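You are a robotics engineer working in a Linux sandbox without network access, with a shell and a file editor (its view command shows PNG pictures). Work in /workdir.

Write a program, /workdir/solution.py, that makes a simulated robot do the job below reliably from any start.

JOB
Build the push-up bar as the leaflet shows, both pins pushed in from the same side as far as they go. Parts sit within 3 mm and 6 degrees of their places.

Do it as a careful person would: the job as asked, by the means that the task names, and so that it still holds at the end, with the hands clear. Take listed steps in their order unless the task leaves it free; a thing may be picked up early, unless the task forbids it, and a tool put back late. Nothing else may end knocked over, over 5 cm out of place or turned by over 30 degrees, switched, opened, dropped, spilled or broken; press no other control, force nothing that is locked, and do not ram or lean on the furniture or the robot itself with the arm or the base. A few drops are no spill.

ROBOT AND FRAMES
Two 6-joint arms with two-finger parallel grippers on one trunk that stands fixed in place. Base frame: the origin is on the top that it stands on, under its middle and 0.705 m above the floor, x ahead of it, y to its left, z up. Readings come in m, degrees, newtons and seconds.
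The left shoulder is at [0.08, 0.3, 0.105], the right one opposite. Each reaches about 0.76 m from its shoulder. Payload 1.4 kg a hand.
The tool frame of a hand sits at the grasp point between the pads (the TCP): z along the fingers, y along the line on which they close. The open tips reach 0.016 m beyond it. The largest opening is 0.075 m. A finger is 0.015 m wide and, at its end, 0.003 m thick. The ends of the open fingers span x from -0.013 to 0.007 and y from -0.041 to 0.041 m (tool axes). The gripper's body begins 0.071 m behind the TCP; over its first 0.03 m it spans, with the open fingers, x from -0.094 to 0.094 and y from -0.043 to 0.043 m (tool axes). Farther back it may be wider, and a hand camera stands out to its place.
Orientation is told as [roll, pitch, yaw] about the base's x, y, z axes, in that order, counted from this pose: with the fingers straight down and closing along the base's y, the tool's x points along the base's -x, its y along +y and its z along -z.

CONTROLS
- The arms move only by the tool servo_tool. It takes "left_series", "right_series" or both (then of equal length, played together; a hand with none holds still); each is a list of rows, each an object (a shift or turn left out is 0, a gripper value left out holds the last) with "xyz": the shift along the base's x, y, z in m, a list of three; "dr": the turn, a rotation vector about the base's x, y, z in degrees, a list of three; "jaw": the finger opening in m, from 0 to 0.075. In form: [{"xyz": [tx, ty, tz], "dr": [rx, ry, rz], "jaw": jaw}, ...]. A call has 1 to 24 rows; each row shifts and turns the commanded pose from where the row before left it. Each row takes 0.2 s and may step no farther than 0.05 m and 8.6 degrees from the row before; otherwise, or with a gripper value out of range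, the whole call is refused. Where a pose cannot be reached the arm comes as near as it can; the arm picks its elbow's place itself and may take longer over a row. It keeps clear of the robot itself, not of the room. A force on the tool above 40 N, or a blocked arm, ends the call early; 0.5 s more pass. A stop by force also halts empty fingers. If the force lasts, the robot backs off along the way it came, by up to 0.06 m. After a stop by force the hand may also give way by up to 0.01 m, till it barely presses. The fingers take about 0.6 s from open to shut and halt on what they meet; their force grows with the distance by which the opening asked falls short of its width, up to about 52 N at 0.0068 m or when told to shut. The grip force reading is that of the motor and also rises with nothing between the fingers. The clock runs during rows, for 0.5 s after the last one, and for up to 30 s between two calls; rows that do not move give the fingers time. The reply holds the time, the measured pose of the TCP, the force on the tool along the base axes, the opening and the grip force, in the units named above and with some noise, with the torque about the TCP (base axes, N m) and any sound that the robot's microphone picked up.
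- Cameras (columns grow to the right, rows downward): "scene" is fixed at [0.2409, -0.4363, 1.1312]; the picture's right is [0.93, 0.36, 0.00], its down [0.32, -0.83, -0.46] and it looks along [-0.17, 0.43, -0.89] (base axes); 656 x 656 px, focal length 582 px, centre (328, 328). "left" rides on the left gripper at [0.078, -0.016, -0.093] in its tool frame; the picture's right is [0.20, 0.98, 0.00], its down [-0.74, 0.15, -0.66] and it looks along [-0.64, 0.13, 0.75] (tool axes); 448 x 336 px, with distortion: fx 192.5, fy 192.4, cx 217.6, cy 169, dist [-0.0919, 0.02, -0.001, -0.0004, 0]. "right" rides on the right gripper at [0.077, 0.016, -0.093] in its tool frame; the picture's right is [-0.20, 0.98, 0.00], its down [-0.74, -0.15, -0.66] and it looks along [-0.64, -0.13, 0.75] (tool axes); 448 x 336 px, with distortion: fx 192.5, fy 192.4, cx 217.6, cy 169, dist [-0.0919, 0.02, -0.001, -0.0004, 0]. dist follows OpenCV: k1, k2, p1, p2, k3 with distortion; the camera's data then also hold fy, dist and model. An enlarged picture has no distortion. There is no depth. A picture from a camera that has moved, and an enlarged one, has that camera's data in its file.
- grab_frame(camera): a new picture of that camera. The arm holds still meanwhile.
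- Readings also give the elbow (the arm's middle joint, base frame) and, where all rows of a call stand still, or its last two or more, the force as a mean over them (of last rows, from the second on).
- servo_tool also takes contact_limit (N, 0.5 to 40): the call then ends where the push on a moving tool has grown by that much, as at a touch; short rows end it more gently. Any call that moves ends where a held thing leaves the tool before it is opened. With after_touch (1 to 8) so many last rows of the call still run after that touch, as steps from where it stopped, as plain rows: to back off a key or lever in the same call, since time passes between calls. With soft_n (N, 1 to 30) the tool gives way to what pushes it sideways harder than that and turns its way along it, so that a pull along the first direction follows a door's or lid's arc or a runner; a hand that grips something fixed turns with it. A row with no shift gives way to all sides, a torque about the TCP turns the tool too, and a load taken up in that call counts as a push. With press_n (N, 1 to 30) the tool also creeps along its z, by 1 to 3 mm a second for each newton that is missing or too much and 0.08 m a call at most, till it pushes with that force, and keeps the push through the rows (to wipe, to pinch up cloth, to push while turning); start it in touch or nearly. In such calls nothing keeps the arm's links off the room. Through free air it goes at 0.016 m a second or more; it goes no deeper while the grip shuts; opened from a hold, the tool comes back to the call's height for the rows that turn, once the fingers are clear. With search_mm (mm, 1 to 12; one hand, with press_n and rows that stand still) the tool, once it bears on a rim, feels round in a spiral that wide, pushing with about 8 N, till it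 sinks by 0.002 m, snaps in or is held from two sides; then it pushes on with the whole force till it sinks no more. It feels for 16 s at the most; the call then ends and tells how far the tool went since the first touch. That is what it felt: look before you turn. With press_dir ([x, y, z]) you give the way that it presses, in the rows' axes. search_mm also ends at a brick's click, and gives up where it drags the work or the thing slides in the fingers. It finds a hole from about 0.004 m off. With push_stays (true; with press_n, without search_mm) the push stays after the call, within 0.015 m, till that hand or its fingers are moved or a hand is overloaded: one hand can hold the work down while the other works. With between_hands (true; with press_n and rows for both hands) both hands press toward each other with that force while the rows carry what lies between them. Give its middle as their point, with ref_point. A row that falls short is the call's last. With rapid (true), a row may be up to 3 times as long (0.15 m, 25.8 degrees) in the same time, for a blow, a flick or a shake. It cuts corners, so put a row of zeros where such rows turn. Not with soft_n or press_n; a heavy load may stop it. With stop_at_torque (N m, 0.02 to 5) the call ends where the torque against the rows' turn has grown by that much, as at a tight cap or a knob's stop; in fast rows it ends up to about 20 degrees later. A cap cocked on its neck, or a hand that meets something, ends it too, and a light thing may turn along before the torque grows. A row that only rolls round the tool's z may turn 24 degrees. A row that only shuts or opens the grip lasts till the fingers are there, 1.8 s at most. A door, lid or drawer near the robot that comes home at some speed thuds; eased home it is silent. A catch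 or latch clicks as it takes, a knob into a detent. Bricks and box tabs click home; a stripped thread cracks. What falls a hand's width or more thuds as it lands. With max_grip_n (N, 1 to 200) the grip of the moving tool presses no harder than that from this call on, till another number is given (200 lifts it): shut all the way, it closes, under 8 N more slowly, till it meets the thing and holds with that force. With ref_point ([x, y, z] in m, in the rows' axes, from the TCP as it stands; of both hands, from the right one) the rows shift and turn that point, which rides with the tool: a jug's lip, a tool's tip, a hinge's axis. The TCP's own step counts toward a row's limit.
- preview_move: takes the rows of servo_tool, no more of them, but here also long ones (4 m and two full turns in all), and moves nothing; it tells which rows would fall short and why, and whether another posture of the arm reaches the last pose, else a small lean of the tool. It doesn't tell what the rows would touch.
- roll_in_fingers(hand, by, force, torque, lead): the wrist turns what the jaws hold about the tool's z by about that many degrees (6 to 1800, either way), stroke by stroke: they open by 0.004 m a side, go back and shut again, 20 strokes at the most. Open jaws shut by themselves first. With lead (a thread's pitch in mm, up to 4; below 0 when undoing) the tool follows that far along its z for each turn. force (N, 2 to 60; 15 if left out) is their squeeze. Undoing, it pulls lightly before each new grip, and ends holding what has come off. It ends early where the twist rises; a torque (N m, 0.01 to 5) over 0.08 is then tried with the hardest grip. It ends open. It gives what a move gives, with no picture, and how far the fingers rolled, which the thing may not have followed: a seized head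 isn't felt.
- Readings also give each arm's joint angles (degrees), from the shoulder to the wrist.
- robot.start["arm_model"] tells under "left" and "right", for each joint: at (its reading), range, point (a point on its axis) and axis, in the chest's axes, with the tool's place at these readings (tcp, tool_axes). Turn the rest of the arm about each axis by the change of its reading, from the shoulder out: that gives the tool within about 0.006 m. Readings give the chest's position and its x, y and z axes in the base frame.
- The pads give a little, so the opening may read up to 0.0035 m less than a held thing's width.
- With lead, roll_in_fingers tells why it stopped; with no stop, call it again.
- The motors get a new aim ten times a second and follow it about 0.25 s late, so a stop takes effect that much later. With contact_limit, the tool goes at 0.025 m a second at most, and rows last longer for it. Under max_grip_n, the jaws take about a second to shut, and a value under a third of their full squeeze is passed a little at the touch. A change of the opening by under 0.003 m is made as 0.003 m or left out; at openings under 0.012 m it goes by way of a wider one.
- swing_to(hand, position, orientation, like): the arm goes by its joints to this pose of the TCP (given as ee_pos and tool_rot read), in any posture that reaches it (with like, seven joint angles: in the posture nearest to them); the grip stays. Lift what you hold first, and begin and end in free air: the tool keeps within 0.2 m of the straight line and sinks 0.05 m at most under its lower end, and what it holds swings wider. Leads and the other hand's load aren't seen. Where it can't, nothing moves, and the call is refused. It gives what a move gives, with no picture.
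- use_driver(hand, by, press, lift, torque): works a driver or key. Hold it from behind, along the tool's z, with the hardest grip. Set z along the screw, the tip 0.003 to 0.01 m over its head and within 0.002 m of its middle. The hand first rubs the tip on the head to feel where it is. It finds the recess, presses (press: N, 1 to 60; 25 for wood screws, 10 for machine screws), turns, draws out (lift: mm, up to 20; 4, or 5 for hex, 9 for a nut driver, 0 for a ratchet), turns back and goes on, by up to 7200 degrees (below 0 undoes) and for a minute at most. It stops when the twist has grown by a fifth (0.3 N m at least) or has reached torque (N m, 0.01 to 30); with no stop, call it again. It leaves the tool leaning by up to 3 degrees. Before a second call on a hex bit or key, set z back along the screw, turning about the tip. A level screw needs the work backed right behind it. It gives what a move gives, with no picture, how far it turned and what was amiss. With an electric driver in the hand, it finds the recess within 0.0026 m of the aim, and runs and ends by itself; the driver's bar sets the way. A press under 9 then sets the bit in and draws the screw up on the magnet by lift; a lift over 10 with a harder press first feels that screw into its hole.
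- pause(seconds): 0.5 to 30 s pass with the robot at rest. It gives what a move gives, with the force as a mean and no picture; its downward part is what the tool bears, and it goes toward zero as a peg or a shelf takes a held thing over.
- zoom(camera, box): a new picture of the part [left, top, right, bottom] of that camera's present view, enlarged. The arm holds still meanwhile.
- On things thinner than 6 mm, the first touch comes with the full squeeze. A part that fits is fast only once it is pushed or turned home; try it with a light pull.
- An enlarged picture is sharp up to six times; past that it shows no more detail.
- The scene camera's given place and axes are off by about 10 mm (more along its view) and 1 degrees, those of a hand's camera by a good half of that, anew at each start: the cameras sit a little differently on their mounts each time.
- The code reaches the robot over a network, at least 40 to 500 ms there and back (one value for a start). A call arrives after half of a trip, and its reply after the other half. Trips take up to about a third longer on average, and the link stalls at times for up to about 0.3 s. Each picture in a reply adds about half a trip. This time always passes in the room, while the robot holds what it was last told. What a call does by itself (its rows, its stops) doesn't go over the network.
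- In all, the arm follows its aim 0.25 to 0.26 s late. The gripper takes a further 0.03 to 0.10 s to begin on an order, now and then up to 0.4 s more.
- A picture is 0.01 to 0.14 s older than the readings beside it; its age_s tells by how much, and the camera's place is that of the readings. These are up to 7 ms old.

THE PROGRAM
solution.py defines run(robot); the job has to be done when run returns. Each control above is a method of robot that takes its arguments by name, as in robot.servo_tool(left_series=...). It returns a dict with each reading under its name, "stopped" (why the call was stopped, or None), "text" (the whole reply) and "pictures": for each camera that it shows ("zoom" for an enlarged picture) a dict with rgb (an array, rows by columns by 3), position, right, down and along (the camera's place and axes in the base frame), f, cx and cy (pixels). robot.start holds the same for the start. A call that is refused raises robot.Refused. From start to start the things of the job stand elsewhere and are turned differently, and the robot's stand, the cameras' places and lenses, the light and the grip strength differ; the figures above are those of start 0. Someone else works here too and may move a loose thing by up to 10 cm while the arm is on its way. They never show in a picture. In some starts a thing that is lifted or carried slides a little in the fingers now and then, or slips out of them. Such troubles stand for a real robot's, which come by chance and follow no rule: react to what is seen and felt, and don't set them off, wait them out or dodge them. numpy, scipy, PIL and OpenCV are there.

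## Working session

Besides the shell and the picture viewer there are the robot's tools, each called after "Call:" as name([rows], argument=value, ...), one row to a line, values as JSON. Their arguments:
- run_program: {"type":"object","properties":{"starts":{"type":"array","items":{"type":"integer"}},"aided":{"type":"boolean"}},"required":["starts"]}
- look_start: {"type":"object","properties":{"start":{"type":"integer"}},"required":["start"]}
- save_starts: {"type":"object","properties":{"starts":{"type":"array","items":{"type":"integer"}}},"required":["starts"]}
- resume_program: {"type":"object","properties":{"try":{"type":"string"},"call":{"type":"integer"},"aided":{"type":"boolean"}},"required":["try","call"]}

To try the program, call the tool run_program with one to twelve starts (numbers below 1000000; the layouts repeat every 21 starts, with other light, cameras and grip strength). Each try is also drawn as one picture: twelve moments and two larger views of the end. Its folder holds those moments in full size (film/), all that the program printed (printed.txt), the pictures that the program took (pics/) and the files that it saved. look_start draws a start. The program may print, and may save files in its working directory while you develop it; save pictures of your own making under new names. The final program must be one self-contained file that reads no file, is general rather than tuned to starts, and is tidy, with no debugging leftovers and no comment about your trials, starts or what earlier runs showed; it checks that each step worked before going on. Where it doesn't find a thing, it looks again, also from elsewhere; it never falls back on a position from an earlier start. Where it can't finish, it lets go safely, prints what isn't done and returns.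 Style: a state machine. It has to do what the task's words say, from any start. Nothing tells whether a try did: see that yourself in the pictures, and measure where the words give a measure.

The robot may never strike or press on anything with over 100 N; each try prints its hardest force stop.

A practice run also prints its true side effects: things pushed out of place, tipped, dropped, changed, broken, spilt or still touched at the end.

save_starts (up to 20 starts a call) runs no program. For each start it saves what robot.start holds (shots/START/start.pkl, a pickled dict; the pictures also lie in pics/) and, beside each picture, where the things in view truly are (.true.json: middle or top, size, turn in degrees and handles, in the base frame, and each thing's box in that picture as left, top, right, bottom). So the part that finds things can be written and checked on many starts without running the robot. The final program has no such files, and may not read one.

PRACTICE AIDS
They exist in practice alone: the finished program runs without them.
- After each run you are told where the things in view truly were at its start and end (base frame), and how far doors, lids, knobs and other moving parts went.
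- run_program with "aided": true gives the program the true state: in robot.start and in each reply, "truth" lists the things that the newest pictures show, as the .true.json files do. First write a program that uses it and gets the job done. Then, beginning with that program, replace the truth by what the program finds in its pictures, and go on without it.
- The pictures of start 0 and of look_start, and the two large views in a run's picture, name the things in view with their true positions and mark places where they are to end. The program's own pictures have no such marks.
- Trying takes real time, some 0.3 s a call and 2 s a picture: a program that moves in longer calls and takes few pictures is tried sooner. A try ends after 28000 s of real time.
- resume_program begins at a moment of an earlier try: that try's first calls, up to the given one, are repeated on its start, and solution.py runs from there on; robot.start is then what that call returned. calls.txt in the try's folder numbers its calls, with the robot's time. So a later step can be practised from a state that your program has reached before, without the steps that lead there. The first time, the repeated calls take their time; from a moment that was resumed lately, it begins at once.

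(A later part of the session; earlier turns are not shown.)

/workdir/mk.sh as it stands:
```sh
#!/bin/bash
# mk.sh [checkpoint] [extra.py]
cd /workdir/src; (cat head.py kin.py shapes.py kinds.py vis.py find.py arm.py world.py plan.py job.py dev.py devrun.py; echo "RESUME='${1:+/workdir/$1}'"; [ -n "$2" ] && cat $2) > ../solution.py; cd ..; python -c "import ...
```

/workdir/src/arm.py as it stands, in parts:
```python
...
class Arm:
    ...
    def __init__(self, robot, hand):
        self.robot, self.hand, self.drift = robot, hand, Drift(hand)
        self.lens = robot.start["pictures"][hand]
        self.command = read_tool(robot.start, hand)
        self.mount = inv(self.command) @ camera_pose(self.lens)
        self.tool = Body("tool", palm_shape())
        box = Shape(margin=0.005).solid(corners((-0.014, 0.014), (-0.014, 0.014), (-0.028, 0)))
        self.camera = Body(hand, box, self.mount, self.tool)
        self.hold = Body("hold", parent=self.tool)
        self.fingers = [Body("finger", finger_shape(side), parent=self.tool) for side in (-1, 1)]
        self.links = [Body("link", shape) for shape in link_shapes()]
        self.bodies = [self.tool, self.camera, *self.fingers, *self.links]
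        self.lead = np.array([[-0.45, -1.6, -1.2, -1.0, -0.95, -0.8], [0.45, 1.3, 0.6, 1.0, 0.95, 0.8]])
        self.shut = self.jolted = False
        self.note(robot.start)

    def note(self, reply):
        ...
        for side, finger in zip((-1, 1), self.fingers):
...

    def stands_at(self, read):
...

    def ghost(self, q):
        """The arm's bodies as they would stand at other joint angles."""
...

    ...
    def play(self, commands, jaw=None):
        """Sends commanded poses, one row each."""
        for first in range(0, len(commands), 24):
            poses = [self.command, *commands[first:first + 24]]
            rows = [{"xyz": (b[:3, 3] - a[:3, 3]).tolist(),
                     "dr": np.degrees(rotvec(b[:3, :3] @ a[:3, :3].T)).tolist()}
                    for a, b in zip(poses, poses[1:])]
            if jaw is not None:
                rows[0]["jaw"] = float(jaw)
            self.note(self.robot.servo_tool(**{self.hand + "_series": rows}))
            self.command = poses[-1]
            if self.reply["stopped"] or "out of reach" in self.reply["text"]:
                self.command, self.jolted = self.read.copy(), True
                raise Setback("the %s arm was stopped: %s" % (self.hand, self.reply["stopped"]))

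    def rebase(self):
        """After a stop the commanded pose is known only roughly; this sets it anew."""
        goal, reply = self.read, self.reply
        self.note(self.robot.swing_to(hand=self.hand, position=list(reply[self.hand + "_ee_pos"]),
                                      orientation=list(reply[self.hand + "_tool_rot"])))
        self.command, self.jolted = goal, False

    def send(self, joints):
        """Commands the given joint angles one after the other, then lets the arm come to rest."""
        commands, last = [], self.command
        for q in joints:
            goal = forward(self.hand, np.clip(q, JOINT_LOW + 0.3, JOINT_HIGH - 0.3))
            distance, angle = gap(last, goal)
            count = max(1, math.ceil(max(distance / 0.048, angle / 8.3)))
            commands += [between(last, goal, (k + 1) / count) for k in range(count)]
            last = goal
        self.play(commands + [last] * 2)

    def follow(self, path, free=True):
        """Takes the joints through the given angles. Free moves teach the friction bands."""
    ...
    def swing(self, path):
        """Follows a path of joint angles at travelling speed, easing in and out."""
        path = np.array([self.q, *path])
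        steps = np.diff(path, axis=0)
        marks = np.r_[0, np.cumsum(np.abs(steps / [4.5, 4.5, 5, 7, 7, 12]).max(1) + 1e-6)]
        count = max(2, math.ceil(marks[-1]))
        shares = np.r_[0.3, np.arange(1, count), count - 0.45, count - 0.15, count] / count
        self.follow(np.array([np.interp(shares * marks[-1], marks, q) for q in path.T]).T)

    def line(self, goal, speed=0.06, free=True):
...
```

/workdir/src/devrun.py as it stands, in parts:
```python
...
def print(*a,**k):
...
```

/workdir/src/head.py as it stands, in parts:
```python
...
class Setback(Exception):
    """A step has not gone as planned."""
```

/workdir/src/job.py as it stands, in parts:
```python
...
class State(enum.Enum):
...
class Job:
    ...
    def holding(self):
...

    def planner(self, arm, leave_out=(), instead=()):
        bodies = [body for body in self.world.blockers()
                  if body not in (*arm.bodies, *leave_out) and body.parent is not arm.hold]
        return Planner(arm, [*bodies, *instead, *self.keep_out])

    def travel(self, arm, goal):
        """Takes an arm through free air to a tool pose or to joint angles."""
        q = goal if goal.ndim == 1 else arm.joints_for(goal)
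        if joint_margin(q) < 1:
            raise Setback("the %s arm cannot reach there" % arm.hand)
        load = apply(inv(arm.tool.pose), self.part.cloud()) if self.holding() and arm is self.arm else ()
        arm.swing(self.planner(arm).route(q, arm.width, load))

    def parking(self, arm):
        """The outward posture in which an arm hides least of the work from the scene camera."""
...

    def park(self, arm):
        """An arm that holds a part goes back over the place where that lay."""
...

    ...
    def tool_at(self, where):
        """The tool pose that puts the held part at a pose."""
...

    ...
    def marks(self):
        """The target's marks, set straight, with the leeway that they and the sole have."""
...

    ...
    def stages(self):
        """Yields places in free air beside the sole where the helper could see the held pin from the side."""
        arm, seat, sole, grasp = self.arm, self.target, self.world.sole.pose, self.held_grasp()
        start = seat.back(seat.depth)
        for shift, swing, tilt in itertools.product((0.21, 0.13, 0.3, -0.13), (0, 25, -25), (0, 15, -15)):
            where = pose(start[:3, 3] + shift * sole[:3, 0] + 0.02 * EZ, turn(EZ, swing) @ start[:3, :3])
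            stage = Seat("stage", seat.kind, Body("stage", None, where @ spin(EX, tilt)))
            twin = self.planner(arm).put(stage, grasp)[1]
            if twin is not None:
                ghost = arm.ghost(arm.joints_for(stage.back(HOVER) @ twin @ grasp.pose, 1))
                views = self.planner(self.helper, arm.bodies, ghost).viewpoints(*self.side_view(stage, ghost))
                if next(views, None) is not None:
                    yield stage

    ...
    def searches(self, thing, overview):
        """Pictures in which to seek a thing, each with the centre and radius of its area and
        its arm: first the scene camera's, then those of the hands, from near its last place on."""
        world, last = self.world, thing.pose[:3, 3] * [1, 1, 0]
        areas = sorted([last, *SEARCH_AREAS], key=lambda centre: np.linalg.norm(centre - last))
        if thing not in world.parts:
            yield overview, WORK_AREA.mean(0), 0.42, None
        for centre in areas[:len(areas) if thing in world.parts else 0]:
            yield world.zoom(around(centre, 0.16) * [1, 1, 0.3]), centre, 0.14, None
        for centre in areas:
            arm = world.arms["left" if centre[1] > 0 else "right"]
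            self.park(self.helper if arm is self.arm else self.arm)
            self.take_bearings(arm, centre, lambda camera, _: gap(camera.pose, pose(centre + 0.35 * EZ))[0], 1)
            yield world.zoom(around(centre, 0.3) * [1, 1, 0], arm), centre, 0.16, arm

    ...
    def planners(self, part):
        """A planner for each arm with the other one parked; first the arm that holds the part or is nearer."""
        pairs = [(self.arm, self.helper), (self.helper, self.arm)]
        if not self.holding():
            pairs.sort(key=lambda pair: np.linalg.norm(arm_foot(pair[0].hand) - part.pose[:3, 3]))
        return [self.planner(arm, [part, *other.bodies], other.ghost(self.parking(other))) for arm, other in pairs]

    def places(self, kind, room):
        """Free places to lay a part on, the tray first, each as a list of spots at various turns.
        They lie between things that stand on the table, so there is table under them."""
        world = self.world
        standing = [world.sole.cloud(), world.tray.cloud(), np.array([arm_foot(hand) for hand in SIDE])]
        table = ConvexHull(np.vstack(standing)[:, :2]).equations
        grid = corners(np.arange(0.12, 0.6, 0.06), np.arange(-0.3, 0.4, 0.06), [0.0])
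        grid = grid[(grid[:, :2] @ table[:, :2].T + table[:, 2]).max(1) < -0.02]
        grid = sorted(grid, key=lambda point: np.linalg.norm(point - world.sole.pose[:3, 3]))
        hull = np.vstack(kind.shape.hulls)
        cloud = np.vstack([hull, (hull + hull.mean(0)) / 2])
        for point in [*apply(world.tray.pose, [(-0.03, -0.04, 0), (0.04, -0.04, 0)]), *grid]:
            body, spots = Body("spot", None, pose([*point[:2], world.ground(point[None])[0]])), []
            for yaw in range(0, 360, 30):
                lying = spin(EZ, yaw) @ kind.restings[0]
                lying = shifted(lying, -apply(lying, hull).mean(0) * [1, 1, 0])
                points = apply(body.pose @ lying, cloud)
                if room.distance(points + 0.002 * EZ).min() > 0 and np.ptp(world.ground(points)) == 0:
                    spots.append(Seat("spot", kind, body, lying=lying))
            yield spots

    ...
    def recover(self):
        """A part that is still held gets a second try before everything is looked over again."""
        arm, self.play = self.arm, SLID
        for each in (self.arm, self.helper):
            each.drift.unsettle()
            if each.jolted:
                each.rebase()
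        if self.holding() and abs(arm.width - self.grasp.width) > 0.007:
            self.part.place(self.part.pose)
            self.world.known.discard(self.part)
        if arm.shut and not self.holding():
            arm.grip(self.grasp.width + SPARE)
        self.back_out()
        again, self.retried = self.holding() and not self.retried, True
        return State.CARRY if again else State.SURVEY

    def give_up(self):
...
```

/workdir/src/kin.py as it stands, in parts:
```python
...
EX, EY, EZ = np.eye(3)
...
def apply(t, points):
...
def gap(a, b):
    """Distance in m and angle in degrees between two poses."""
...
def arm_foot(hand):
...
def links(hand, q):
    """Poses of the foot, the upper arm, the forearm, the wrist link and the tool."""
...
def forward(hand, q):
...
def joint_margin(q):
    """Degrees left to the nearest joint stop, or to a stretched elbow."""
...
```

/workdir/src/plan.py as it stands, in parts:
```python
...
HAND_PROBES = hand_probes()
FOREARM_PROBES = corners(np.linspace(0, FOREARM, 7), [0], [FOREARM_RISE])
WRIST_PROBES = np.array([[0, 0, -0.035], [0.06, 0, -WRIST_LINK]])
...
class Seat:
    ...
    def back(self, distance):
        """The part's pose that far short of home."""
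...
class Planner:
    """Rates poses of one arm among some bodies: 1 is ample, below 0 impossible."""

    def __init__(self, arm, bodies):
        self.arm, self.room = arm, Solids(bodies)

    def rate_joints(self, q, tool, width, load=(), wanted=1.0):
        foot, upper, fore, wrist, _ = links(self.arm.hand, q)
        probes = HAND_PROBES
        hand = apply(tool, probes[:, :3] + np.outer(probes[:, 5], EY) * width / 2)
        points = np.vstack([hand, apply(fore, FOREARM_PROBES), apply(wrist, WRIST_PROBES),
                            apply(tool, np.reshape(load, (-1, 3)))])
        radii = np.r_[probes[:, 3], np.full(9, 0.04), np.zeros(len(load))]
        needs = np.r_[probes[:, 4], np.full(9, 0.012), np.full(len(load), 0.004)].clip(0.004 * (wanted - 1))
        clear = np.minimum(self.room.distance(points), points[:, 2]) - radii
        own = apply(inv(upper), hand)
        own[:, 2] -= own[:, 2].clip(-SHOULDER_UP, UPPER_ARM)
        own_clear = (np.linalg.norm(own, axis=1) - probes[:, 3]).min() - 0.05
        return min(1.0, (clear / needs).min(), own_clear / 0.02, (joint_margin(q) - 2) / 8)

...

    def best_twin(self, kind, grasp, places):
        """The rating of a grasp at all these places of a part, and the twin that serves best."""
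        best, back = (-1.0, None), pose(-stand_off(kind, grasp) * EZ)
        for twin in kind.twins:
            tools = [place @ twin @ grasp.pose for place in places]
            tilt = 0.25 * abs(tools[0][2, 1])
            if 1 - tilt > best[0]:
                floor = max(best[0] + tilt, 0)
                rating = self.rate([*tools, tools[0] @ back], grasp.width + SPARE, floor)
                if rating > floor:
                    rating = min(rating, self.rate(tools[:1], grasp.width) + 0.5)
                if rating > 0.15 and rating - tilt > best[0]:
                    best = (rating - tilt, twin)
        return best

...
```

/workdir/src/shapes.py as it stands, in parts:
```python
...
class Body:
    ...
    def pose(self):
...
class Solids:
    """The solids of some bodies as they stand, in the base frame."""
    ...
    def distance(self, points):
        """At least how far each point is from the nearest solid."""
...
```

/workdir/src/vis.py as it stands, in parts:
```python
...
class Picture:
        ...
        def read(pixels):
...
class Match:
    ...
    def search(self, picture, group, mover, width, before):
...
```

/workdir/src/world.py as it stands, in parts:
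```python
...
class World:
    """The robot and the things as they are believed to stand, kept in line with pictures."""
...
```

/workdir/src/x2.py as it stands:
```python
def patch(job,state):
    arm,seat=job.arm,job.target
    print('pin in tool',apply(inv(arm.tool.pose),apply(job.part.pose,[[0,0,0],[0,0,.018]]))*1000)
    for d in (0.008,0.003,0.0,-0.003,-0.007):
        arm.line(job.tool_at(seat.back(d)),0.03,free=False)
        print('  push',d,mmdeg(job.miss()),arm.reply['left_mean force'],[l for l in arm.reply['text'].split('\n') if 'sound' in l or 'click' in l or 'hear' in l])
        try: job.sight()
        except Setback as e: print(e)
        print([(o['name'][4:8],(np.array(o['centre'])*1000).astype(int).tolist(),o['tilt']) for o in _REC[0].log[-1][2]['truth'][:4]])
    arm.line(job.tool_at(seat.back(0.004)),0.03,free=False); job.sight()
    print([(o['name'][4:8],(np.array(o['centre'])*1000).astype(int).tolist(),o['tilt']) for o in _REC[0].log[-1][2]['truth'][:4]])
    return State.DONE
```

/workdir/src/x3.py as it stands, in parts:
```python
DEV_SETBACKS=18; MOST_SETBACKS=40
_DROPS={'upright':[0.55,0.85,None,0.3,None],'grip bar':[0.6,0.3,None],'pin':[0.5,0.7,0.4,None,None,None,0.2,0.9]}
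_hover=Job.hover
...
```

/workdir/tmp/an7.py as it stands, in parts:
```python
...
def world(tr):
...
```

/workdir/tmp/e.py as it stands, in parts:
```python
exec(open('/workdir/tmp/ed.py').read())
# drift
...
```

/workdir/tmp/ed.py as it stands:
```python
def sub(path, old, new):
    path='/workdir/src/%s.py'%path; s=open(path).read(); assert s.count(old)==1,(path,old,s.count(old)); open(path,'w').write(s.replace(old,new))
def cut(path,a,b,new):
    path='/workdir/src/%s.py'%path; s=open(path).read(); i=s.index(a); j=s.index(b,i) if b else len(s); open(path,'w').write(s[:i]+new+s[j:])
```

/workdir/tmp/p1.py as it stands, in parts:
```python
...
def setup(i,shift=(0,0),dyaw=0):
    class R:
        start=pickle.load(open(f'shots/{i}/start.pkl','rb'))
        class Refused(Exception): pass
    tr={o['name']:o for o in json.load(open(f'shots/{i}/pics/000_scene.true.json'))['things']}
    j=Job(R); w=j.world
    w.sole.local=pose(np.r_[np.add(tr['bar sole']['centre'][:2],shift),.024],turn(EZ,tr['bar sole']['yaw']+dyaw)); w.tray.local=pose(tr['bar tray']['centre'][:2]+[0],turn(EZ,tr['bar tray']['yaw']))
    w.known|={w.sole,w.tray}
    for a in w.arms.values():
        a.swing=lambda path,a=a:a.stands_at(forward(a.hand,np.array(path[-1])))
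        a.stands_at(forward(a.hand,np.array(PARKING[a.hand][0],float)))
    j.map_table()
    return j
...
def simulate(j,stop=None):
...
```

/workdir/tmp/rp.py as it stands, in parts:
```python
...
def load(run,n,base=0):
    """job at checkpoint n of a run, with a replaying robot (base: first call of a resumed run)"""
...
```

```bash
cd /workdir && cp -r src old/src_021 && cat > tmp/e30.py <<'EOF'
exec(open('/workdir/tmp/ed.py').read())
sub('arm','''                raise Setback("the %s arm was stopped: %s" % (self.hand, self.reply["stopped"]))''',
'''                raise Setback("the %s arm was stopped: %s" % (self.hand, self.reply["stopped"] or "out of reach"))''')
cut('arm','    def rebase(self):','    def send(self',
'''    def rebase(self):
        """After a stop the commanded pose is known only roughly; this sets it anew, if there is room."""
        goal, reply = self.read, self.reply
        with contextlib.suppress(self.robot.Refused):
            if self.jolted:
                self.note(self.robot.swing_to(hand=self.hand, position=list(reply[self.hand + "_ee_pos"]),
                                              orientation=list(reply[self.hand + "_tool_rot"])))
                self.command, self.jolted = goal, False

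''')
sub('arm','''        self.follow(np.array([np.interp(shares * marks[-1], marks, q) for q in path.T]).T)
''','''        self.follow(np.array([np.interp(shares * marks[-1], marks, q) for q in path.T]).T, not self.jolted)
        self.rebase()
''')
sub('arm','''        self.shut = self.jolted = False
''','''        self.shut = self.jolted = False
        self.failures = []      # tool poses at which a step has come to nothing
''')
sub('job','''            if each.jolted:
                each.rebase()
''','''            each.rebase()
''')
sub('job','''        again, self.retried = self.holding() and not self.retried, True
        return State.CARRY if again else State.SURVEY
''','''        if self.holding() and not self.retried:
            self.retried = True
            return State.CARRY
        if self.grasp:
            arm.failures.append(self.tool_at(self.target.back(0)) if self.holding()
                                else self.part.pose @ self.grasp.pose)
        return State.SURVEY
''')
cut('job','    def planner(self, arm','    def travel(',
'''    def mate(self, arm):
        return self.helper if arm is self.arm else self.arm

    def planner(self, arm, leave_out=None, mate=None):
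        """A planner for an arm. The other arm's bodies may be given as they are going to stand."""
        things = [thing for thing in self.world.things() if thing is not leave_out and thing.parent is not arm.hold]
        feet = [self.arm.links[0], self.helper.links[0]]
        return Planner(arm, [self.world.stand, *feet, *things, *self.keep_out], mate or self.mate(arm).bodies)

''')
sub('job','self.planner(self.helper, arm.bodies, ghost)','self.planner(self.helper, self.part, ghost)')
sub('job','self.park(self.helper if arm is self.arm else self.arm)','self.park(self.mate(arm))')
cut('job','        pairs = [(self.arm, self.helper)','    def places(',
'''        arms = [self.arm, self.helper]
        if not self.holding():
            arms.sort(key=lambda arm: np.linalg.norm(arm_foot(arm.hand) - part.pose[:3, 3]))
        return [self.planner(arm, part, other.ghost(self.parking(other))) for arm, other in (arms, arms[::-1])]

''')
sub('plan','''    """Rates poses of one arm among some bodies: 1 is ample, below 0 impossible."""

    def __init__(self, arm, bodies):
        self.arm, self.room = arm, Solids(bodies)
''','''    """Rates poses of one arm among some bodies and beside its mate: 1 is ample, below 0 impossible."""

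    def __init__(self, arm, bodies, mate):
        self.arm, self.room, self.mate = arm, Solids(bodies), Solids(mate)
''')
sub('plan','''        own_clear = (np.linalg.norm(own, axis=1) - probes[:, 3]).min() - 0.05
''','''        own_clear = min((np.linalg.norm(own, axis=1) - probes[:, 3]).min() - 0.05,
                        (self.mate.distance(points) - radii).min() - 0.025)
''')
sub('plan','''            tilt = 0.25 * abs(tools[0][2, 1])
            if 1 - tilt > best[0]:
                floor = max(best[0] + tilt, 0)''','''            dislike = self.dislike(tools[0])
            if 1 - dislike > best[0]:
                floor = max(best[0] + dislike, 0)''')
sub('plan','''                if rating > 0.15 and rating - tilt > best[0]:
                    best = (rating - tilt, twin)''','''                if rating > 0.15 and rating - dislike > best[0]:
                    best = (rating - dislike, twin)''')
sub('plan','''    def best_twin(self''','''    def dislike(self, tool):
        """What counts against a tool pose: one finger under the other, and repeated failures near it."""
        gaps = (gap(tool, failure) for failure in self.arm.failures)
        failures = sum(math.exp(-(distance / 0.04) ** 2 - (angle / 25) ** 2) for distance, angle in gaps)
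        return 0.25 * abs(tool[2, 1]) + min(1.0, 0.5 * max(0.0, failures - 1))

    def best_twin(self''')
EOF
python tmp/e30.py && (python tmp/p1.py 0 1 2 3 4 5 6 7 8 9 > tmp/p1a.txt & python tmp/p1.py 10 11 12 13 14 15 16 17 18 19 > tmp/p1b.txt; wait; cat tmp/p1a.txt tmp/p1b.txt | cut -c1-260)
```

```text
 0 |upr 27 1.0 1.0 |upr 27 1.0 1.0 |gri 24 1.0 1.0 |pin* -52 1.0 0.7 |pin 90 1.0 0.8 B[11. -8. 10.]2s |pin* 60 1.0 1.0 |pin 97 1.0 0.8 W(d0.27 ax0.6 el16) 9s
 1 |upr 27 1.0 1.0 |upr 27 1.0 1.0 |gri 24 1.0 1.0 |pin* 60 1.0 1.0 |pin 90 1.0 0.9 W(d0.28 ax0.3 el24) |pin* -52 1.0 0.7 |pin 97 0.8 0.9 W(d0.34 ax0.5 el19) 8s
 2 |upr 27 1.0 1.0 |upr 27 1.0 1.0 |gri 24 1.0 1.0 |pin* 60 1.0 1.0 |pin 90 1.0 0.9 W(d0.29 ax0.4 el16) |pin* -52 1.0 0.7 |pin 97 0.8 0.9 W(d0.34 ax0.5 el17) 7s
 3 |upr 36 0.9 1.0 |upr 27 1.0 1.0 |gri 0 0.9 0.9 |pin* 60 1.0 0.8 |pin 104 1.0 0.7 B[11. -8. 10.]1s |pin* -60 0.7 0.4 |pin 104 1.0 0.7 W(d0.36 ax0.2 el18) 11s
 4 |upr 27 1.0 1.0 FAIL no clear way for the right arm 1s
 5 |upr 18 0.4 0.7 |upr 27 1.0 1.0 |gri 0 0.9 0.9 |pin* 60 1.0 1.0 |pin 97 1.0 0.7 B[10. -8. 10.]3s |pin* 60 1.0 1.0 |pin 104 1.0 0.7 B[31. -8. 10.]4s 14s
 6 |upr 27 0.5 1.0 |upr 27 1.0 1.0 |gri -12 1.0 1.0 |pin* 60 1.0 1.0 |pin 97 1.0 0.9 B[10. -8. 10.]3s |pin* 60 1.0 1.0 |pin 104 1.0 0.7 W(d0.39 ax0.2 el17) 10s
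 7 |upr 27 1.0 1.0 |upr 27 1.0 1.0 |gri 12 1.0 1.0 |pin* 60 1.0 1.0 |pin 97 1.0 0.9 W(d0.32 ax0.6 el22) |pin* 60 1.0 1.0 |pin 97 1.0 0.9 W(d0.30 ax0.5 el17) 6s
 8 |upr 27 0.7 1.0 |upr 27 1.0 1.0 |gri 0 0.9 0.9 |pin* 52 1.0 0.8 |pin 104 1.0 0.7 B[11. -8. 10.]2s |pin* -52 1.0 0.7 |pin 90 0.9 0.8 W(d0.38 ax0.4 el18) 10s
 9 |upr 27 1.0 1.0 |upr 27 1.0 1.0 |gri 12 1.0 1.0 |pin* 60 1.0 1.0 |pin 97 1.0 0.9 B[10. -8. 10.]3s |pin* 60 1.0 1.0 |pin 97 1.0 0.9 W(d0.30 ax0.6 el16) 9s
10 |upr 27 1.0 1.0 |upr 27 1.0 1.0 |gri 0 0.9 0.9 |pin* 60 1.0 1.0 |pin 90 1.0 0.9 B[10. -8. 10.]3s |pin* -52 1.0 0.7 |pin 97 0.9 0.7 W(d0.33 ax0.5 el19) 10s
11 |upr 27 1.0 1.0 |upr 27 1.0 1.0 |gri 0 0.9 0.9 |pin* 60 1.0 1.0 |pin 97 1.0 0.9 B[10. -8. 10.]1s |pin* 60 1.0 1.0 |pin 104 0.8 0.7 W(d0.33 ax0.2 el14) 9s
12 |upr 36 1.0 1.0 |upr 27 1.0 1.0 |gri 12 1.0 1.0 |pin* 60 1.0 1.0 |pin 97 1.0 0.9 B[10. -8. 10.]1s |pin* 60 1.0 1.0 |pin 90 1.0 0.9 W(d0.31 ax0.5 el15) 8s
13 |upr 36 1.0 0.9 |upr 27 1.0 1.0 |gri 12 1.0 0.9 |pin* 60 1.0 1.0 |pin 97 1.0 0.9 B[10. -8. 10.]2s |pin* 60 1.0 1.0 |pin 90 1.0 0.9 W(d0.31 ax0.4 el19) 10s
14 |upr 27 0.7 1.0 |upr 27 1.0 1.0 |gri 0 0.9 0.9 |pin* 60 1.0 0.6 |pin 97 0.7 0.5 B[11. -8. 10.]5s |pin* -52 1.0 0.7 |pin 97 1.0 0.9 W(d0.33 ax0.5 el6) 13s
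15 |upr 27 1.0 1.0 |upr 27 1.0 1.0 |gri 12 1.0 1.0 |pin* 60 1.0 1.0 |pin 97 1.0 0.9 B[11. -8. 10.]3s |pin* -52 1.0 0.7 |pin 97 0.9 0.8 W(d0.29 ax0.6 el15) 10s
16 |upr 27 1.0 1.0 |upr 27 1.0 1.0 |gri 0 0.9 0.9 |pin* -52 1.0 0.7 |pin 97 1.0 0.7 B[11. -8. 10.]2s |pin* -52 1.0 0.7 |pin 104 0.6 0.7 W(d0.38 ax0.2 el24) 11s
17 |upr 27 0.8 0.8 |upr 27 1.0 1.0 |gri 0 0.9 0.9 FAIL no way to bring the pin to its place 4s
18 |upr 27 1.0 1.0 |upr 27 1.0 1.0 |gri 0 0.9 0.9 |pin* -60 0.4 0.3 |pin 97 0.7 0.3 B[10. -8. 10.]2s |pin* 60 1.0 1.0 |pin 104 1.0 0.7 B[31. -8. 10.]4s 51s
19 |upr 27 1.0 0.9 |upr 27 1.0 1.0 |gri 0 0.9 0.9 |pin* 60 1.0 1.0 |pin 97 0.6 0.9 W(d0.28 ax0.5 el29) |pin* -52 1.0 0.7 |pin 97 0.8 0.9 W(d0.37 ax0.1 el18) 7s
```

```bash
cd /workdir && cat src/x4.py && cat > tmp/pv2.py <<'EOF'
exec(open('/workdir/tmp/lib.py').read())
import re
P=pickle.load(open('runs/021_start9/prev.pkl','rb'))
class R:
    start=pickle.load(open('shots/9/start.pkl','rb'))
w=World(R)
def feats(hand,q,oq):
    arm=w.arms[hand]; o=w.arms['left' if hand=='right' else 'right']; o.stands_at(forward(o.hand,oq))
    foot,upper,fore,wrist,tool=links(hand,q); pr=HAND_PROBES
    h=apply(tool,pr[:,:3]+np.outer(pr[:,5],EY)*.075/2); a=np.vstack([apply(fore,FOREARM_PROBES),apply(wrist,WRIST_PROBES)])
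    out=[]
    for so in [Solids([b]) for b in o.links]+[Solids([o.tool,o.camera,*o.fingers])]:
        d=so.distance(h)-pr[:,3]; out+=[[d[pr[:,5]!=0].min(),d[pr[:,5]==0].min(),(so.distance(a)-.04).min()]]
    return np.array(out)*1000
print(len(P),P[0][3][:600])
bad=[];ok=[]
for hand,qs,oq,t in P:
    m=re.search(r'row (\d+): ([^;]*); short by ([\d.]+)',t)
    k=int(m[1])-1 if m else len(qs)
    if m:
        f=feats(hand,qs[k],oq); i=np.unravel_index(f.argmin(),f.shape)
        if f.min()<70: bad.append((i,round(f.min()),m[2][-30:],m[3],hand))
    for q in qs[max(0,k-3):k]:
        f=feats(hand,q,oq); i=np.unravel_index(f.argmin(),f.shape)
        if f.min()<45: ok.append((i,round(f.min())))
for key in sorted({b[0] for b in bad}|{b[0] for b in ok}):
    print(tuple(map(int,key)),'bad',sorted((b[1],float(b[3])) for b in bad if b[0]==key),'\n      ok',sorted(b[1] for b in ok if b[0]==key))
print({b[2] for b in bad})
EOF
python tmp/pv2.py
```

```text
def run(robot):
    job=Job(robot); w=job.world; rng=np.random.default_rng(1); out=[]
    for arm in w.arms.values():
        arm.swing([arm.q + [0, -4, -6, -2, 0, 0], arm.q + [0, -14, -8, -4, 0, 0]]); job.park(arm)
    for hand,other in (('right','left'),('left','right')):
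        arm=w.arms[hand]; s=SIDE[hand]
        arm.swing([np.array([35.,-10,80,70,90,0])])
        n=0
        while n<170:
            c=[(0.06,-0.3*s),(0,0),(0.06,0.3*s)][n%3]
            p=np.r_[c+rng.uniform([-.03,-.15],[.17,.15]),rng.uniform(.03,.14)]
            t=pose(p,Rotation.from_euler('zyz',rng.uniform([0,0,0],[360,70,360]),degrees=True).as_matrix()@TOOL_DOWN)
            q=inverse(hand,t)
            if joint_margin(q)<5: continue
            n+=1
            q0=inverse(hand,arm.command); sh=1-np.linspace(1,0,25)[1:]**1.6
            qs=[q0+k*(q-q0) for k in sh]; ps=[arm.command]+[forward(hand,x) for x in qs]
            rows=[{"xyz":(b[:3,3]-a[:3,3]).tolist(),"dr":np.degrees(rotvec(b[:3,:3]@a[:3,:3].T)).tolist()} for a,b in zip(ps,ps[1:])]
            try: text=robot.preview_move(**{hand+'_series':rows})['text']
            except robot.Refused as e: text='REFUSED '+str(e)
            out.append((hand,qs,w.arms[other].q,text))
        job.park(arm)
    _pickle.dump(out,open('prev.pkl','wb'))
340 every row is in reach
(0, 0) bad [(-13, 0.016), (-7, 0.01), (-4, 0.018), (0, 0.008), (10, 0.01), (11, 0.005), (12, 0.014), (14, 0.007), (15, 0.004), (15, 0.004), (17, 0.014), (35, 0.016)] 
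      ok [-3, 2, 5, 9, 10, 10, 12, 13, 13, 13, 14, 14, 19, 19, 19, 21, 21, 22, 23, 24, 25, 25, 25, 25, 26, 29, 32, 33, 37, 38, 38, 38, 44, 44, 45, 45]
(0, 1) bad [(-15, 0.022)] 
      ok [3, 22, 43]
(1, 0) bad [(-29, 0.024), (-29, 0.025), (-23, 0.02), (-22, 0.018), (-22, 0.019), (-20, 0.018), (-17, 0.003), (-17, 0.015), (-14, 0.008), (-11, 0.011), (-11, 0.028), (-7, 0.003), (-7, 0.009), (-1, 0.003), (-1, 0.01), (0, 0.016), (1, 0.013), (5, 0.003), (8, 0.009), (9, 0.009), (36, 0.007), (55, 0.007), (62, 0.008)] 
      ok [-8, -8, -8, -6, -4, -4, -4, -3, -3, -3, -2, -2, -1, -1, 1, 2, 2, 3, 5, 5, 5, 6, 7, 7, 8, 8, 8, 8, 9, 9, 9, 10, 10, 11, 11, 12, 12, 13, 14, 16, 16, 16, 18, 19, 19, 19, 20, 20, 20, 21, 21, 21, 21, 22, 23, 23, 24, 24, 24, 24, 24, 25, 25, 26, 26, 26, 27, 27, 29, 29, 29, 30, 30, 31, 31, 31, 32, 32, 32, 33, 33, 33, 33, 34, 34, 34, 34, 35, 35, 35, 35, 35, 36, 36, 36, 37, 37, 37, 39, 40, 40, 40, 42, 42, 43, 43, 44, 44, 45]
(1, 1) bad [(-36, 0.03), (-17, 0.022), (-9, 0.015)] 
      ok [-14, -12, -5, -3, -2, 2, 7, 8, 8, 9, 10, 10, 10, 10, 10, 15, 17, 18, 23, 27, 28, 30, 30, 32, 33, 34, 34, 34, 34, 34, 34, 35, 36, 36, 37, 38, 38, 38, 39, 39, 40, 40, 41, 41, 43, 43, 45]
(1, 2) bad [(-22, 0.011), (-16, 0.009), (-14, 0.01), (-9, 0.015), (-5, 0.011), (1, 0.007), (21, 0.003), (48, 0.004)] 
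      ok [-19, -10, -7, -4, -2, -2, -1, 0, 0, 4, 10, 11, 13, 14, 16, 16, 17, 19, 19, 20, 21, 21, 27, 29, 30, 30, 31, 33, 44, 45, 45]
(2, 0) bad [] 
      ok [36]
(2, 2) bad [(-16, 0.013), (-4, 0.006), (-3, 0.008), (9, 0.006), (30, 0.004), (55, 0.008)] 
      ok [-8, -6, -1, 0, 4, 6, 7, 8, 11, 13, 15, 16, 22, 25, 25, 26, 27, 29, 30, 32, 33, 33, 35, 36, 36, 40, 40, 45]
{'e arm would meet the other arm', "rm would meet the robot's body"}
```

```bash
cd /workdir && cat > tmp/q1.py <<'EOF'
exec(open('/workdir/tmp/p1.py').read().split("if __name__")[0])
for i in (4,17,18):
    j=setup(i); print(i,(j.world.sole.pose[:3,3]*1000).round(),j.parking(j.helper),j.parking(j.arm))
    print(simulate(j)); print(j.arm.hand,j.arm.q.round(),j.helper.q.round())
    for arm in (j.arm,j.helper):
        pl=j.planner(arm); print(arm.hand,pl.rate_joints(arm.q,arm.tool.pose,arm.width), [ (b.name,round(1000*Solids([b]).distance(apply(arm.tool.pose,HAND_PROBES[:,:3])).min())) for b in j.mate(arm).bodies])
EOF
python tmp/q1.py
```

```text
4 [213.   4.  24.] [-85.  30.  65.  55.  90.   0.] [-50. -15.  90.  70.  90.   0.]
 |upr 27 1.0 1.0 FAIL no clear way for the right arm
left [ 69.  14.  83.  71.  66. -62.] [-60.   0.  90.  70.  90.  -0.]
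left 1.0 [('tool', 312), ('right', 260), ('finger', 353), ('finger', 353), ('link', 144), ('link', 122), ('link', 117), ('link', 392)]
right 0.23408074446225335 [('tool', 238), ('left', 388), ('finger', 309), ('finger', 231), ('link', 688), ('link', 633), ('link', 394), ('link', 287)]
17 [152. -72.  24.] [-60.   0.  90.  70.  90.   0.] [-50. -15.  90.  70.  90.   0.]
 |upr 27 0.8 0.8 |upr 27 1.0 1.0 |gri 0 0.9 0.9 FAIL no way to bring the pin to its place
left [ 74.  10.  86.  72.  92. 100.] [-60.   0.  90.  70.  90.  -0.]
left 1.0 [('tool', 338), ('right', 260), ('finger', 378), ('finger', 378), ('link', 143), ('link', 134), ('link', 129), ('link', 418)]
right 1.0 [('tool', 334), ('left', 323), ('finger', 279), ('finger', 414), ('link', 699), ('link', 663), ('link', 422), ('link', 316)]
18 [151. -54.  24.] [-60.   0.  90.  70.  90.   0.] [-70. -15.  90.  70.  90.   0.]
 |upr 27 1.0 1.0 |upr 27 1.0 1.0 |gri 0 0.9 0.9 |pin* -60 0.4 0.3 |pin 97 0.7 0.3 B[10. -8. 10.]3s |pin* 60 1.0 1.0 |pin 104 1.0 0.7 B[31. -8. 10.]4s
left [ 76.  26.  70.  78. 122.  11.] [-60.   0.  90.  70.  90.  -0.]
left 1.0 [('tool', 272), ('right', 209), ('finger', 313), ('finger', 313), ('link', 162), ('link', 148), ('link', 143), ('link', 350)]
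right 0.5827394131724349 [('tool', 284), ('left', 322), ('finger', 51), ('finger', 173), ('link', 694), ('link', 568), ('link', 357), ('link', 276)]
```

```bash
cd /workdir && sed -i 's/(self.mate.distance(points) - radii).min() - 0.025)/(self.mate.distance(points) - radii).min() - 0.012)/' src/plan.py && sed -i 's/a.stands_at(forward(a.hand,np.array(PARKING\[a.hand\]\[0\],float)))/a.stands_at(forward(a.hand,j.parking(a)))/' tmp/p1.py && (python tmp/p1.py 0 1 2 3 4 5 6 7 8 9 > tmp/p1a.txt & python tmp/p1.py 10 11 12 13 14 15 16 17 18 19 > tmp/p1b.txt; wait; cat tmp/p1a.txt tmp/p1b.txt | cut -c1-260)
```

```text
 0 |upr 27 1.0 1.0 |upr 27 1.0 1.0 |gri 24 1.0 1.0 |pin* -52 1.0 0.7 |pin 90 1.0 0.8 B[11. -8. 10.]2s |pin* 60 1.0 1.0 |pin 97 1.0 0.8 W(d0.27 ax0.6 el16) 9s
 1 |upr 27 1.0 1.0 |upr 27 1.0 1.0 |gri 24 1.0 1.0 |pin* 60 1.0 1.0 |pin 90 1.0 0.9 W(d0.26 ax0.4 el17) |pin* -52 1.0 0.7 |pin 97 0.8 0.9 W(d0.34 ax0.5 el19) 8s
 2 |upr 27 1.0 1.0 |upr 27 1.0 1.0 |gri 24 1.0 1.0 |pin* 60 1.0 1.0 |pin 90 1.0 0.9 W(d0.29 ax0.4 el16) |pin* -52 1.0 0.7 |pin 97 0.8 0.9 W(d0.34 ax0.5 el17) 8s
 3 |upr 36 0.9 1.0 |upr 27 1.0 1.0 |gri 0 0.9 0.9 |pin* 60 1.0 0.8 |pin 104 1.0 0.7 B[11. -8. 10.]2s |pin* -60 0.7 0.4 |pin 104 1.0 0.7 W(d0.36 ax0.2 el18) 12s
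 4 |upr 27 1.0 1.0 |upr 27 1.0 1.0 |gri 0 0.9 0.9 |pin* 60 1.0 1.0 |pin 90 0.9 0.8 W(d0.28 ax0.6 el28) |pin* -52 1.0 0.7 |pin 97 0.6 0.5 W(d0.33 ax0.5 el20) 7s
 5 |upr 18 0.4 0.7 |upr 27 1.0 1.0 |gri 0 0.9 0.9 |pin* 60 1.0 1.0 |pin 97 1.0 0.7 B[10. -8. 10.]2s |pin* 60 1.0 1.0 |pin 104 1.0 0.7 B[31. -8. 10.]5s 15s
 6 |upr 27 0.5 1.0 |upr 27 1.0 1.0 |gri -12 1.0 1.0 |pin* 60 1.0 1.0 |pin 97 1.0 0.9 B[10. -8. 10.]2s |pin* 60 1.0 1.0 |pin 104 1.0 0.7 W(d0.39 ax0.2 el17) 9s
 7 |upr 27 1.0 1.0 |upr 27 1.0 1.0 |gri 12 1.0 1.0 |pin* 60 1.0 1.0 |pin 97 1.0 0.9 W(d0.27 ax0.4 el15) |pin* 60 1.0 1.0 |pin 97 1.0 0.9 W(d0.30 ax0.5 el17) 7s
 8 |upr 27 0.7 1.0 |upr 27 1.0 1.0 |gri 0 0.9 0.9 |pin* 52 1.0 0.8 |pin 104 1.0 0.7 W(d0.30 ax0.4 el33) |pin* -52 1.0 0.7 |pin 90 0.9 0.8 W(d0.38 ax0.4 el18) 9s
 9 |upr 27 1.0 1.0 |upr 27 1.0 1.0 |gri 12 1.0 1.0 |pin* 60 1.0 1.0 |pin 97 1.0 0.9 B[10. -8. 10.]3s |pin* 60 1.0 1.0 |pin 97 1.0 0.9 W(d0.26 ax0.6 el16) 10s
10 |upr 27 1.0 1.0 |upr 27 1.0 1.0 |gri 0 0.9 0.9 |pin* 60 1.0 1.0 |pin 90 1.0 0.9 W(d0.26 ax0.2 el34) |pin* -52 1.0 0.7 |pin 97 0.9 0.7 W(d0.33 ax0.5 el19) 8s
11 |upr 27 1.0 1.0 |upr 27 1.0 1.0 |gri 0 0.9 0.9 |pin* 60 1.0 1.0 |pin 97 1.0 0.9 B[10. -8. 10.]2s |pin* 60 1.0 1.0 |pin 104 0.8 0.7 W(d0.33 ax0.2 el14) 10s
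12 |upr 27 1.0 1.0 |upr 27 1.0 1.0 |gri 12 1.0 1.0 |pin* 60 1.0 1.0 |pin 97 1.0 0.9 B[10. -8. 10.]2s |pin* 60 1.0 1.0 |pin 90 1.0 0.9 W(d0.25 ax0.5 el15) 9s
13 |upr 27 1.0 1.0 |upr 27 1.0 1.0 |gri 12 1.0 0.9 |pin* 60 1.0 1.0 |pin 97 1.0 0.9 B[10. -8. 10.]2s |pin* 60 1.0 1.0 |pin 90 1.0 0.9 W(d0.31 ax0.4 el19) 9s
14 |upr 27 0.7 1.0 |upr 27 1.0 1.0 |gri 0 0.9 0.9 |pin* 60 1.0 0.6 |pin 97 0.7 0.5 B[11. -8. 10.]2s |pin* -52 1.0 0.7 |pin 97 1.0 0.9 W(d0.33 ax0.5 el6) 9s
15 |upr 27 1.0 1.0 |upr 27 1.0 1.0 |gri 12 1.0 1.0 |pin* 60 1.0 1.0 |pin 97 1.0 0.9 B[11. -8. 10.]3s |pin* -52 1.0 0.7 |pin 97 0.9 0.8 W(d0.28 ax0.5 el19) 11s
16 |upr 27 1.0 1.0 |upr 27 1.0 1.0 |gri 0 0.9 0.9 |pin* -52 1.0 0.7 |pin 97 1.0 0.7 W(d0.22 ax0.5 el48) |pin* -52 1.0 0.7 |pin 104 0.6 0.7 W(d0.32 ax0.3 el15) 10s
17 |upr 27 0.8 0.8 |upr 27 1.0 1.0 |gri 0 0.9 0.9 |pin* -60 0.4 0.6 |pin 104 1.0 0.2 B[10. -8. 10.]1s |pin* 60 1.0 1.0 |R:pin -60 0.8 0.8 NOSHOW7s 77s
18 |upr 27 1.0 1.0 |upr 27 1.0 1.0 |gri 0 0.9 0.9 |pin* 60 1.0 1.0 |pin 97 1.0 0.7 B[10. -8. 10.]3s |pin* 60 1.0 1.0 |pin 104 1.0 0.7 B[31. -8. 10.]4s 12s
19 |upr 27 1.0 0.9 |upr 27 1.0 1.0 |gri 0 0.9 0.9 |pin* 60 1.0 1.0 |pin 97 0.6 0.9 W(d0.28 ax0.5 el29) |pin* -52 1.0 0.7 |pin 97 0.8 0.9 W(d0.34 ax0.2 el17) 7s
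```

```bash
cd /workdir && python - <<'EOF'
exec(open('/workdir/tmp/ed.py').read())
sub('plan','own_clear / 0.02, (joint_margin(q) - 2) / 8)','own_clear / max(0.02, wanted / 400), (joint_margin(q) - 2) / 8)')
s=open('src/x3.py').read()
s=s.replace("[0.55,0.85,None,0.3,None]","[None,0.3,None]")
s+='''def patch(job,state):
    for a in job.world.arms.values(): a.failures=[]
    return state
'''
open('src/x3.py','w').write(s)
EOF
./mk.sh runs/019_start9/ck_034_CARRY.pkl x3.py
```

```text
(no output)
```

Call:
resume_program(try="019_start9", call=34, aided=true)

```text
start 9: the program did not end by itself; ended at 7088 s after 1292 calls; force stops 0; side effects: none; picture: runs/022_start9/film.png
truly, at the start (base frame, m): bar sole middle [0.169, -0.046, 0.012], turned 48.0 degrees; grip bar middle [0.441, 0.153, 0.022], turned 35.0 degrees; bar upright middle [0.292, 0.184, 0.063], turned 35.0 degrees; locking pin middle [0.411, 0.267, 0.041], turned 35.0 degrees; bar upright middle [0.35, 0.224, 0.063], turned 35.0 degrees; locking pin middle [0.465, 0.304, 0.041], turned 35.0 degrees; bar tray middle [0.41, 0.199, 0.014], turned 35.0 degrees; coffee pad middle [0.371, 0.513, 0.018], turned 135.0 degrees; coffee pad middle [0.371, 0.513, 0.006], turned 135.0 degrees; coffee mill middle [0.516, 0.502, 0.083], turned 45.0 degrees; coffee mill drawer middle [0.532, 0.486, 0.032], slid to 0.0 (shut 0.0, open 0.075); coffee mill crank middle [0.564, 0.549, 0.198], turned to 0.0 degrees (shut 0.0, open 360.0); coffee carafe middle [0.335, 0.623, 0.058], turned -55.0 degrees; cup of coffee beans middle [0.544, 0.629, 0.035], turned 135.0 degrees
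truly, at the end (base frame, m): bar sole middle [0.169, -0.046, 0.012], turned 48.0 degrees; grip bar middle [0.441, 0.153, 0.022], turned 35.0 degrees; bar upright middle [0.099, -0.124, 0.066], turned -132.0 degrees; locking pin middle [0.411, 0.267, 0.041], turned 35.0 degrees; bar upright middle [0.398, 0.159, 0.047], turned -55.0 degrees; locking pin middle [0.465, 0.304, 0.041], turned 35.0 degrees; bar tray middle [0.41, 0.199, 0.014], turned 35.0 degrees; coffee pad middle [0.371, 0.513, 0.018], turned 135.0 degrees; coffee pad middle [0.371, 0.513, 0.006], turned 135.0 degrees; coffee mill middle [0.516, 0.502, 0.083], turned 45.0 degrees; coffee mill drawer middle [0.532, 0.486, 0.032], slid to 0.0 (shut 0.0, open 0.075); coffee dripper middle [0.333, 0.626, 0.159], turned -55.0 degrees; coffee carafe middle [0.335, 0.623, 0.058], turned -55.0 degrees
truly, parts that move: coffee mill drawer slides from 0 (shut) to 75 (open) mm: 0 at the start, 0 to 0 on the way, 0 at the end; coffee mill crank turns from 0 (shut) to 360 (open) degrees: 0 at the start, 0 to 0 on the way, 0 at the end
  SETBACK #72 Setback dropped on purpose
  SETBACK #224 Setback not seen as expected: tool, upright
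  SETBACK #364 Setback no way to bring the upright to its place
  SETBACK #454 Setback no way to bring the upright to its place
  SETBACK #640 Setback the upright is nowhere to be seen
  SETBACK #827 Setback the upright is nowhere to be seen
  SETBACK #997 Setback no way to bring the upright to its place
  SETBACK #1105 Setback no way to bring the upright to its place
  SETBACK #1219 Setback not seen as expected: upright
```

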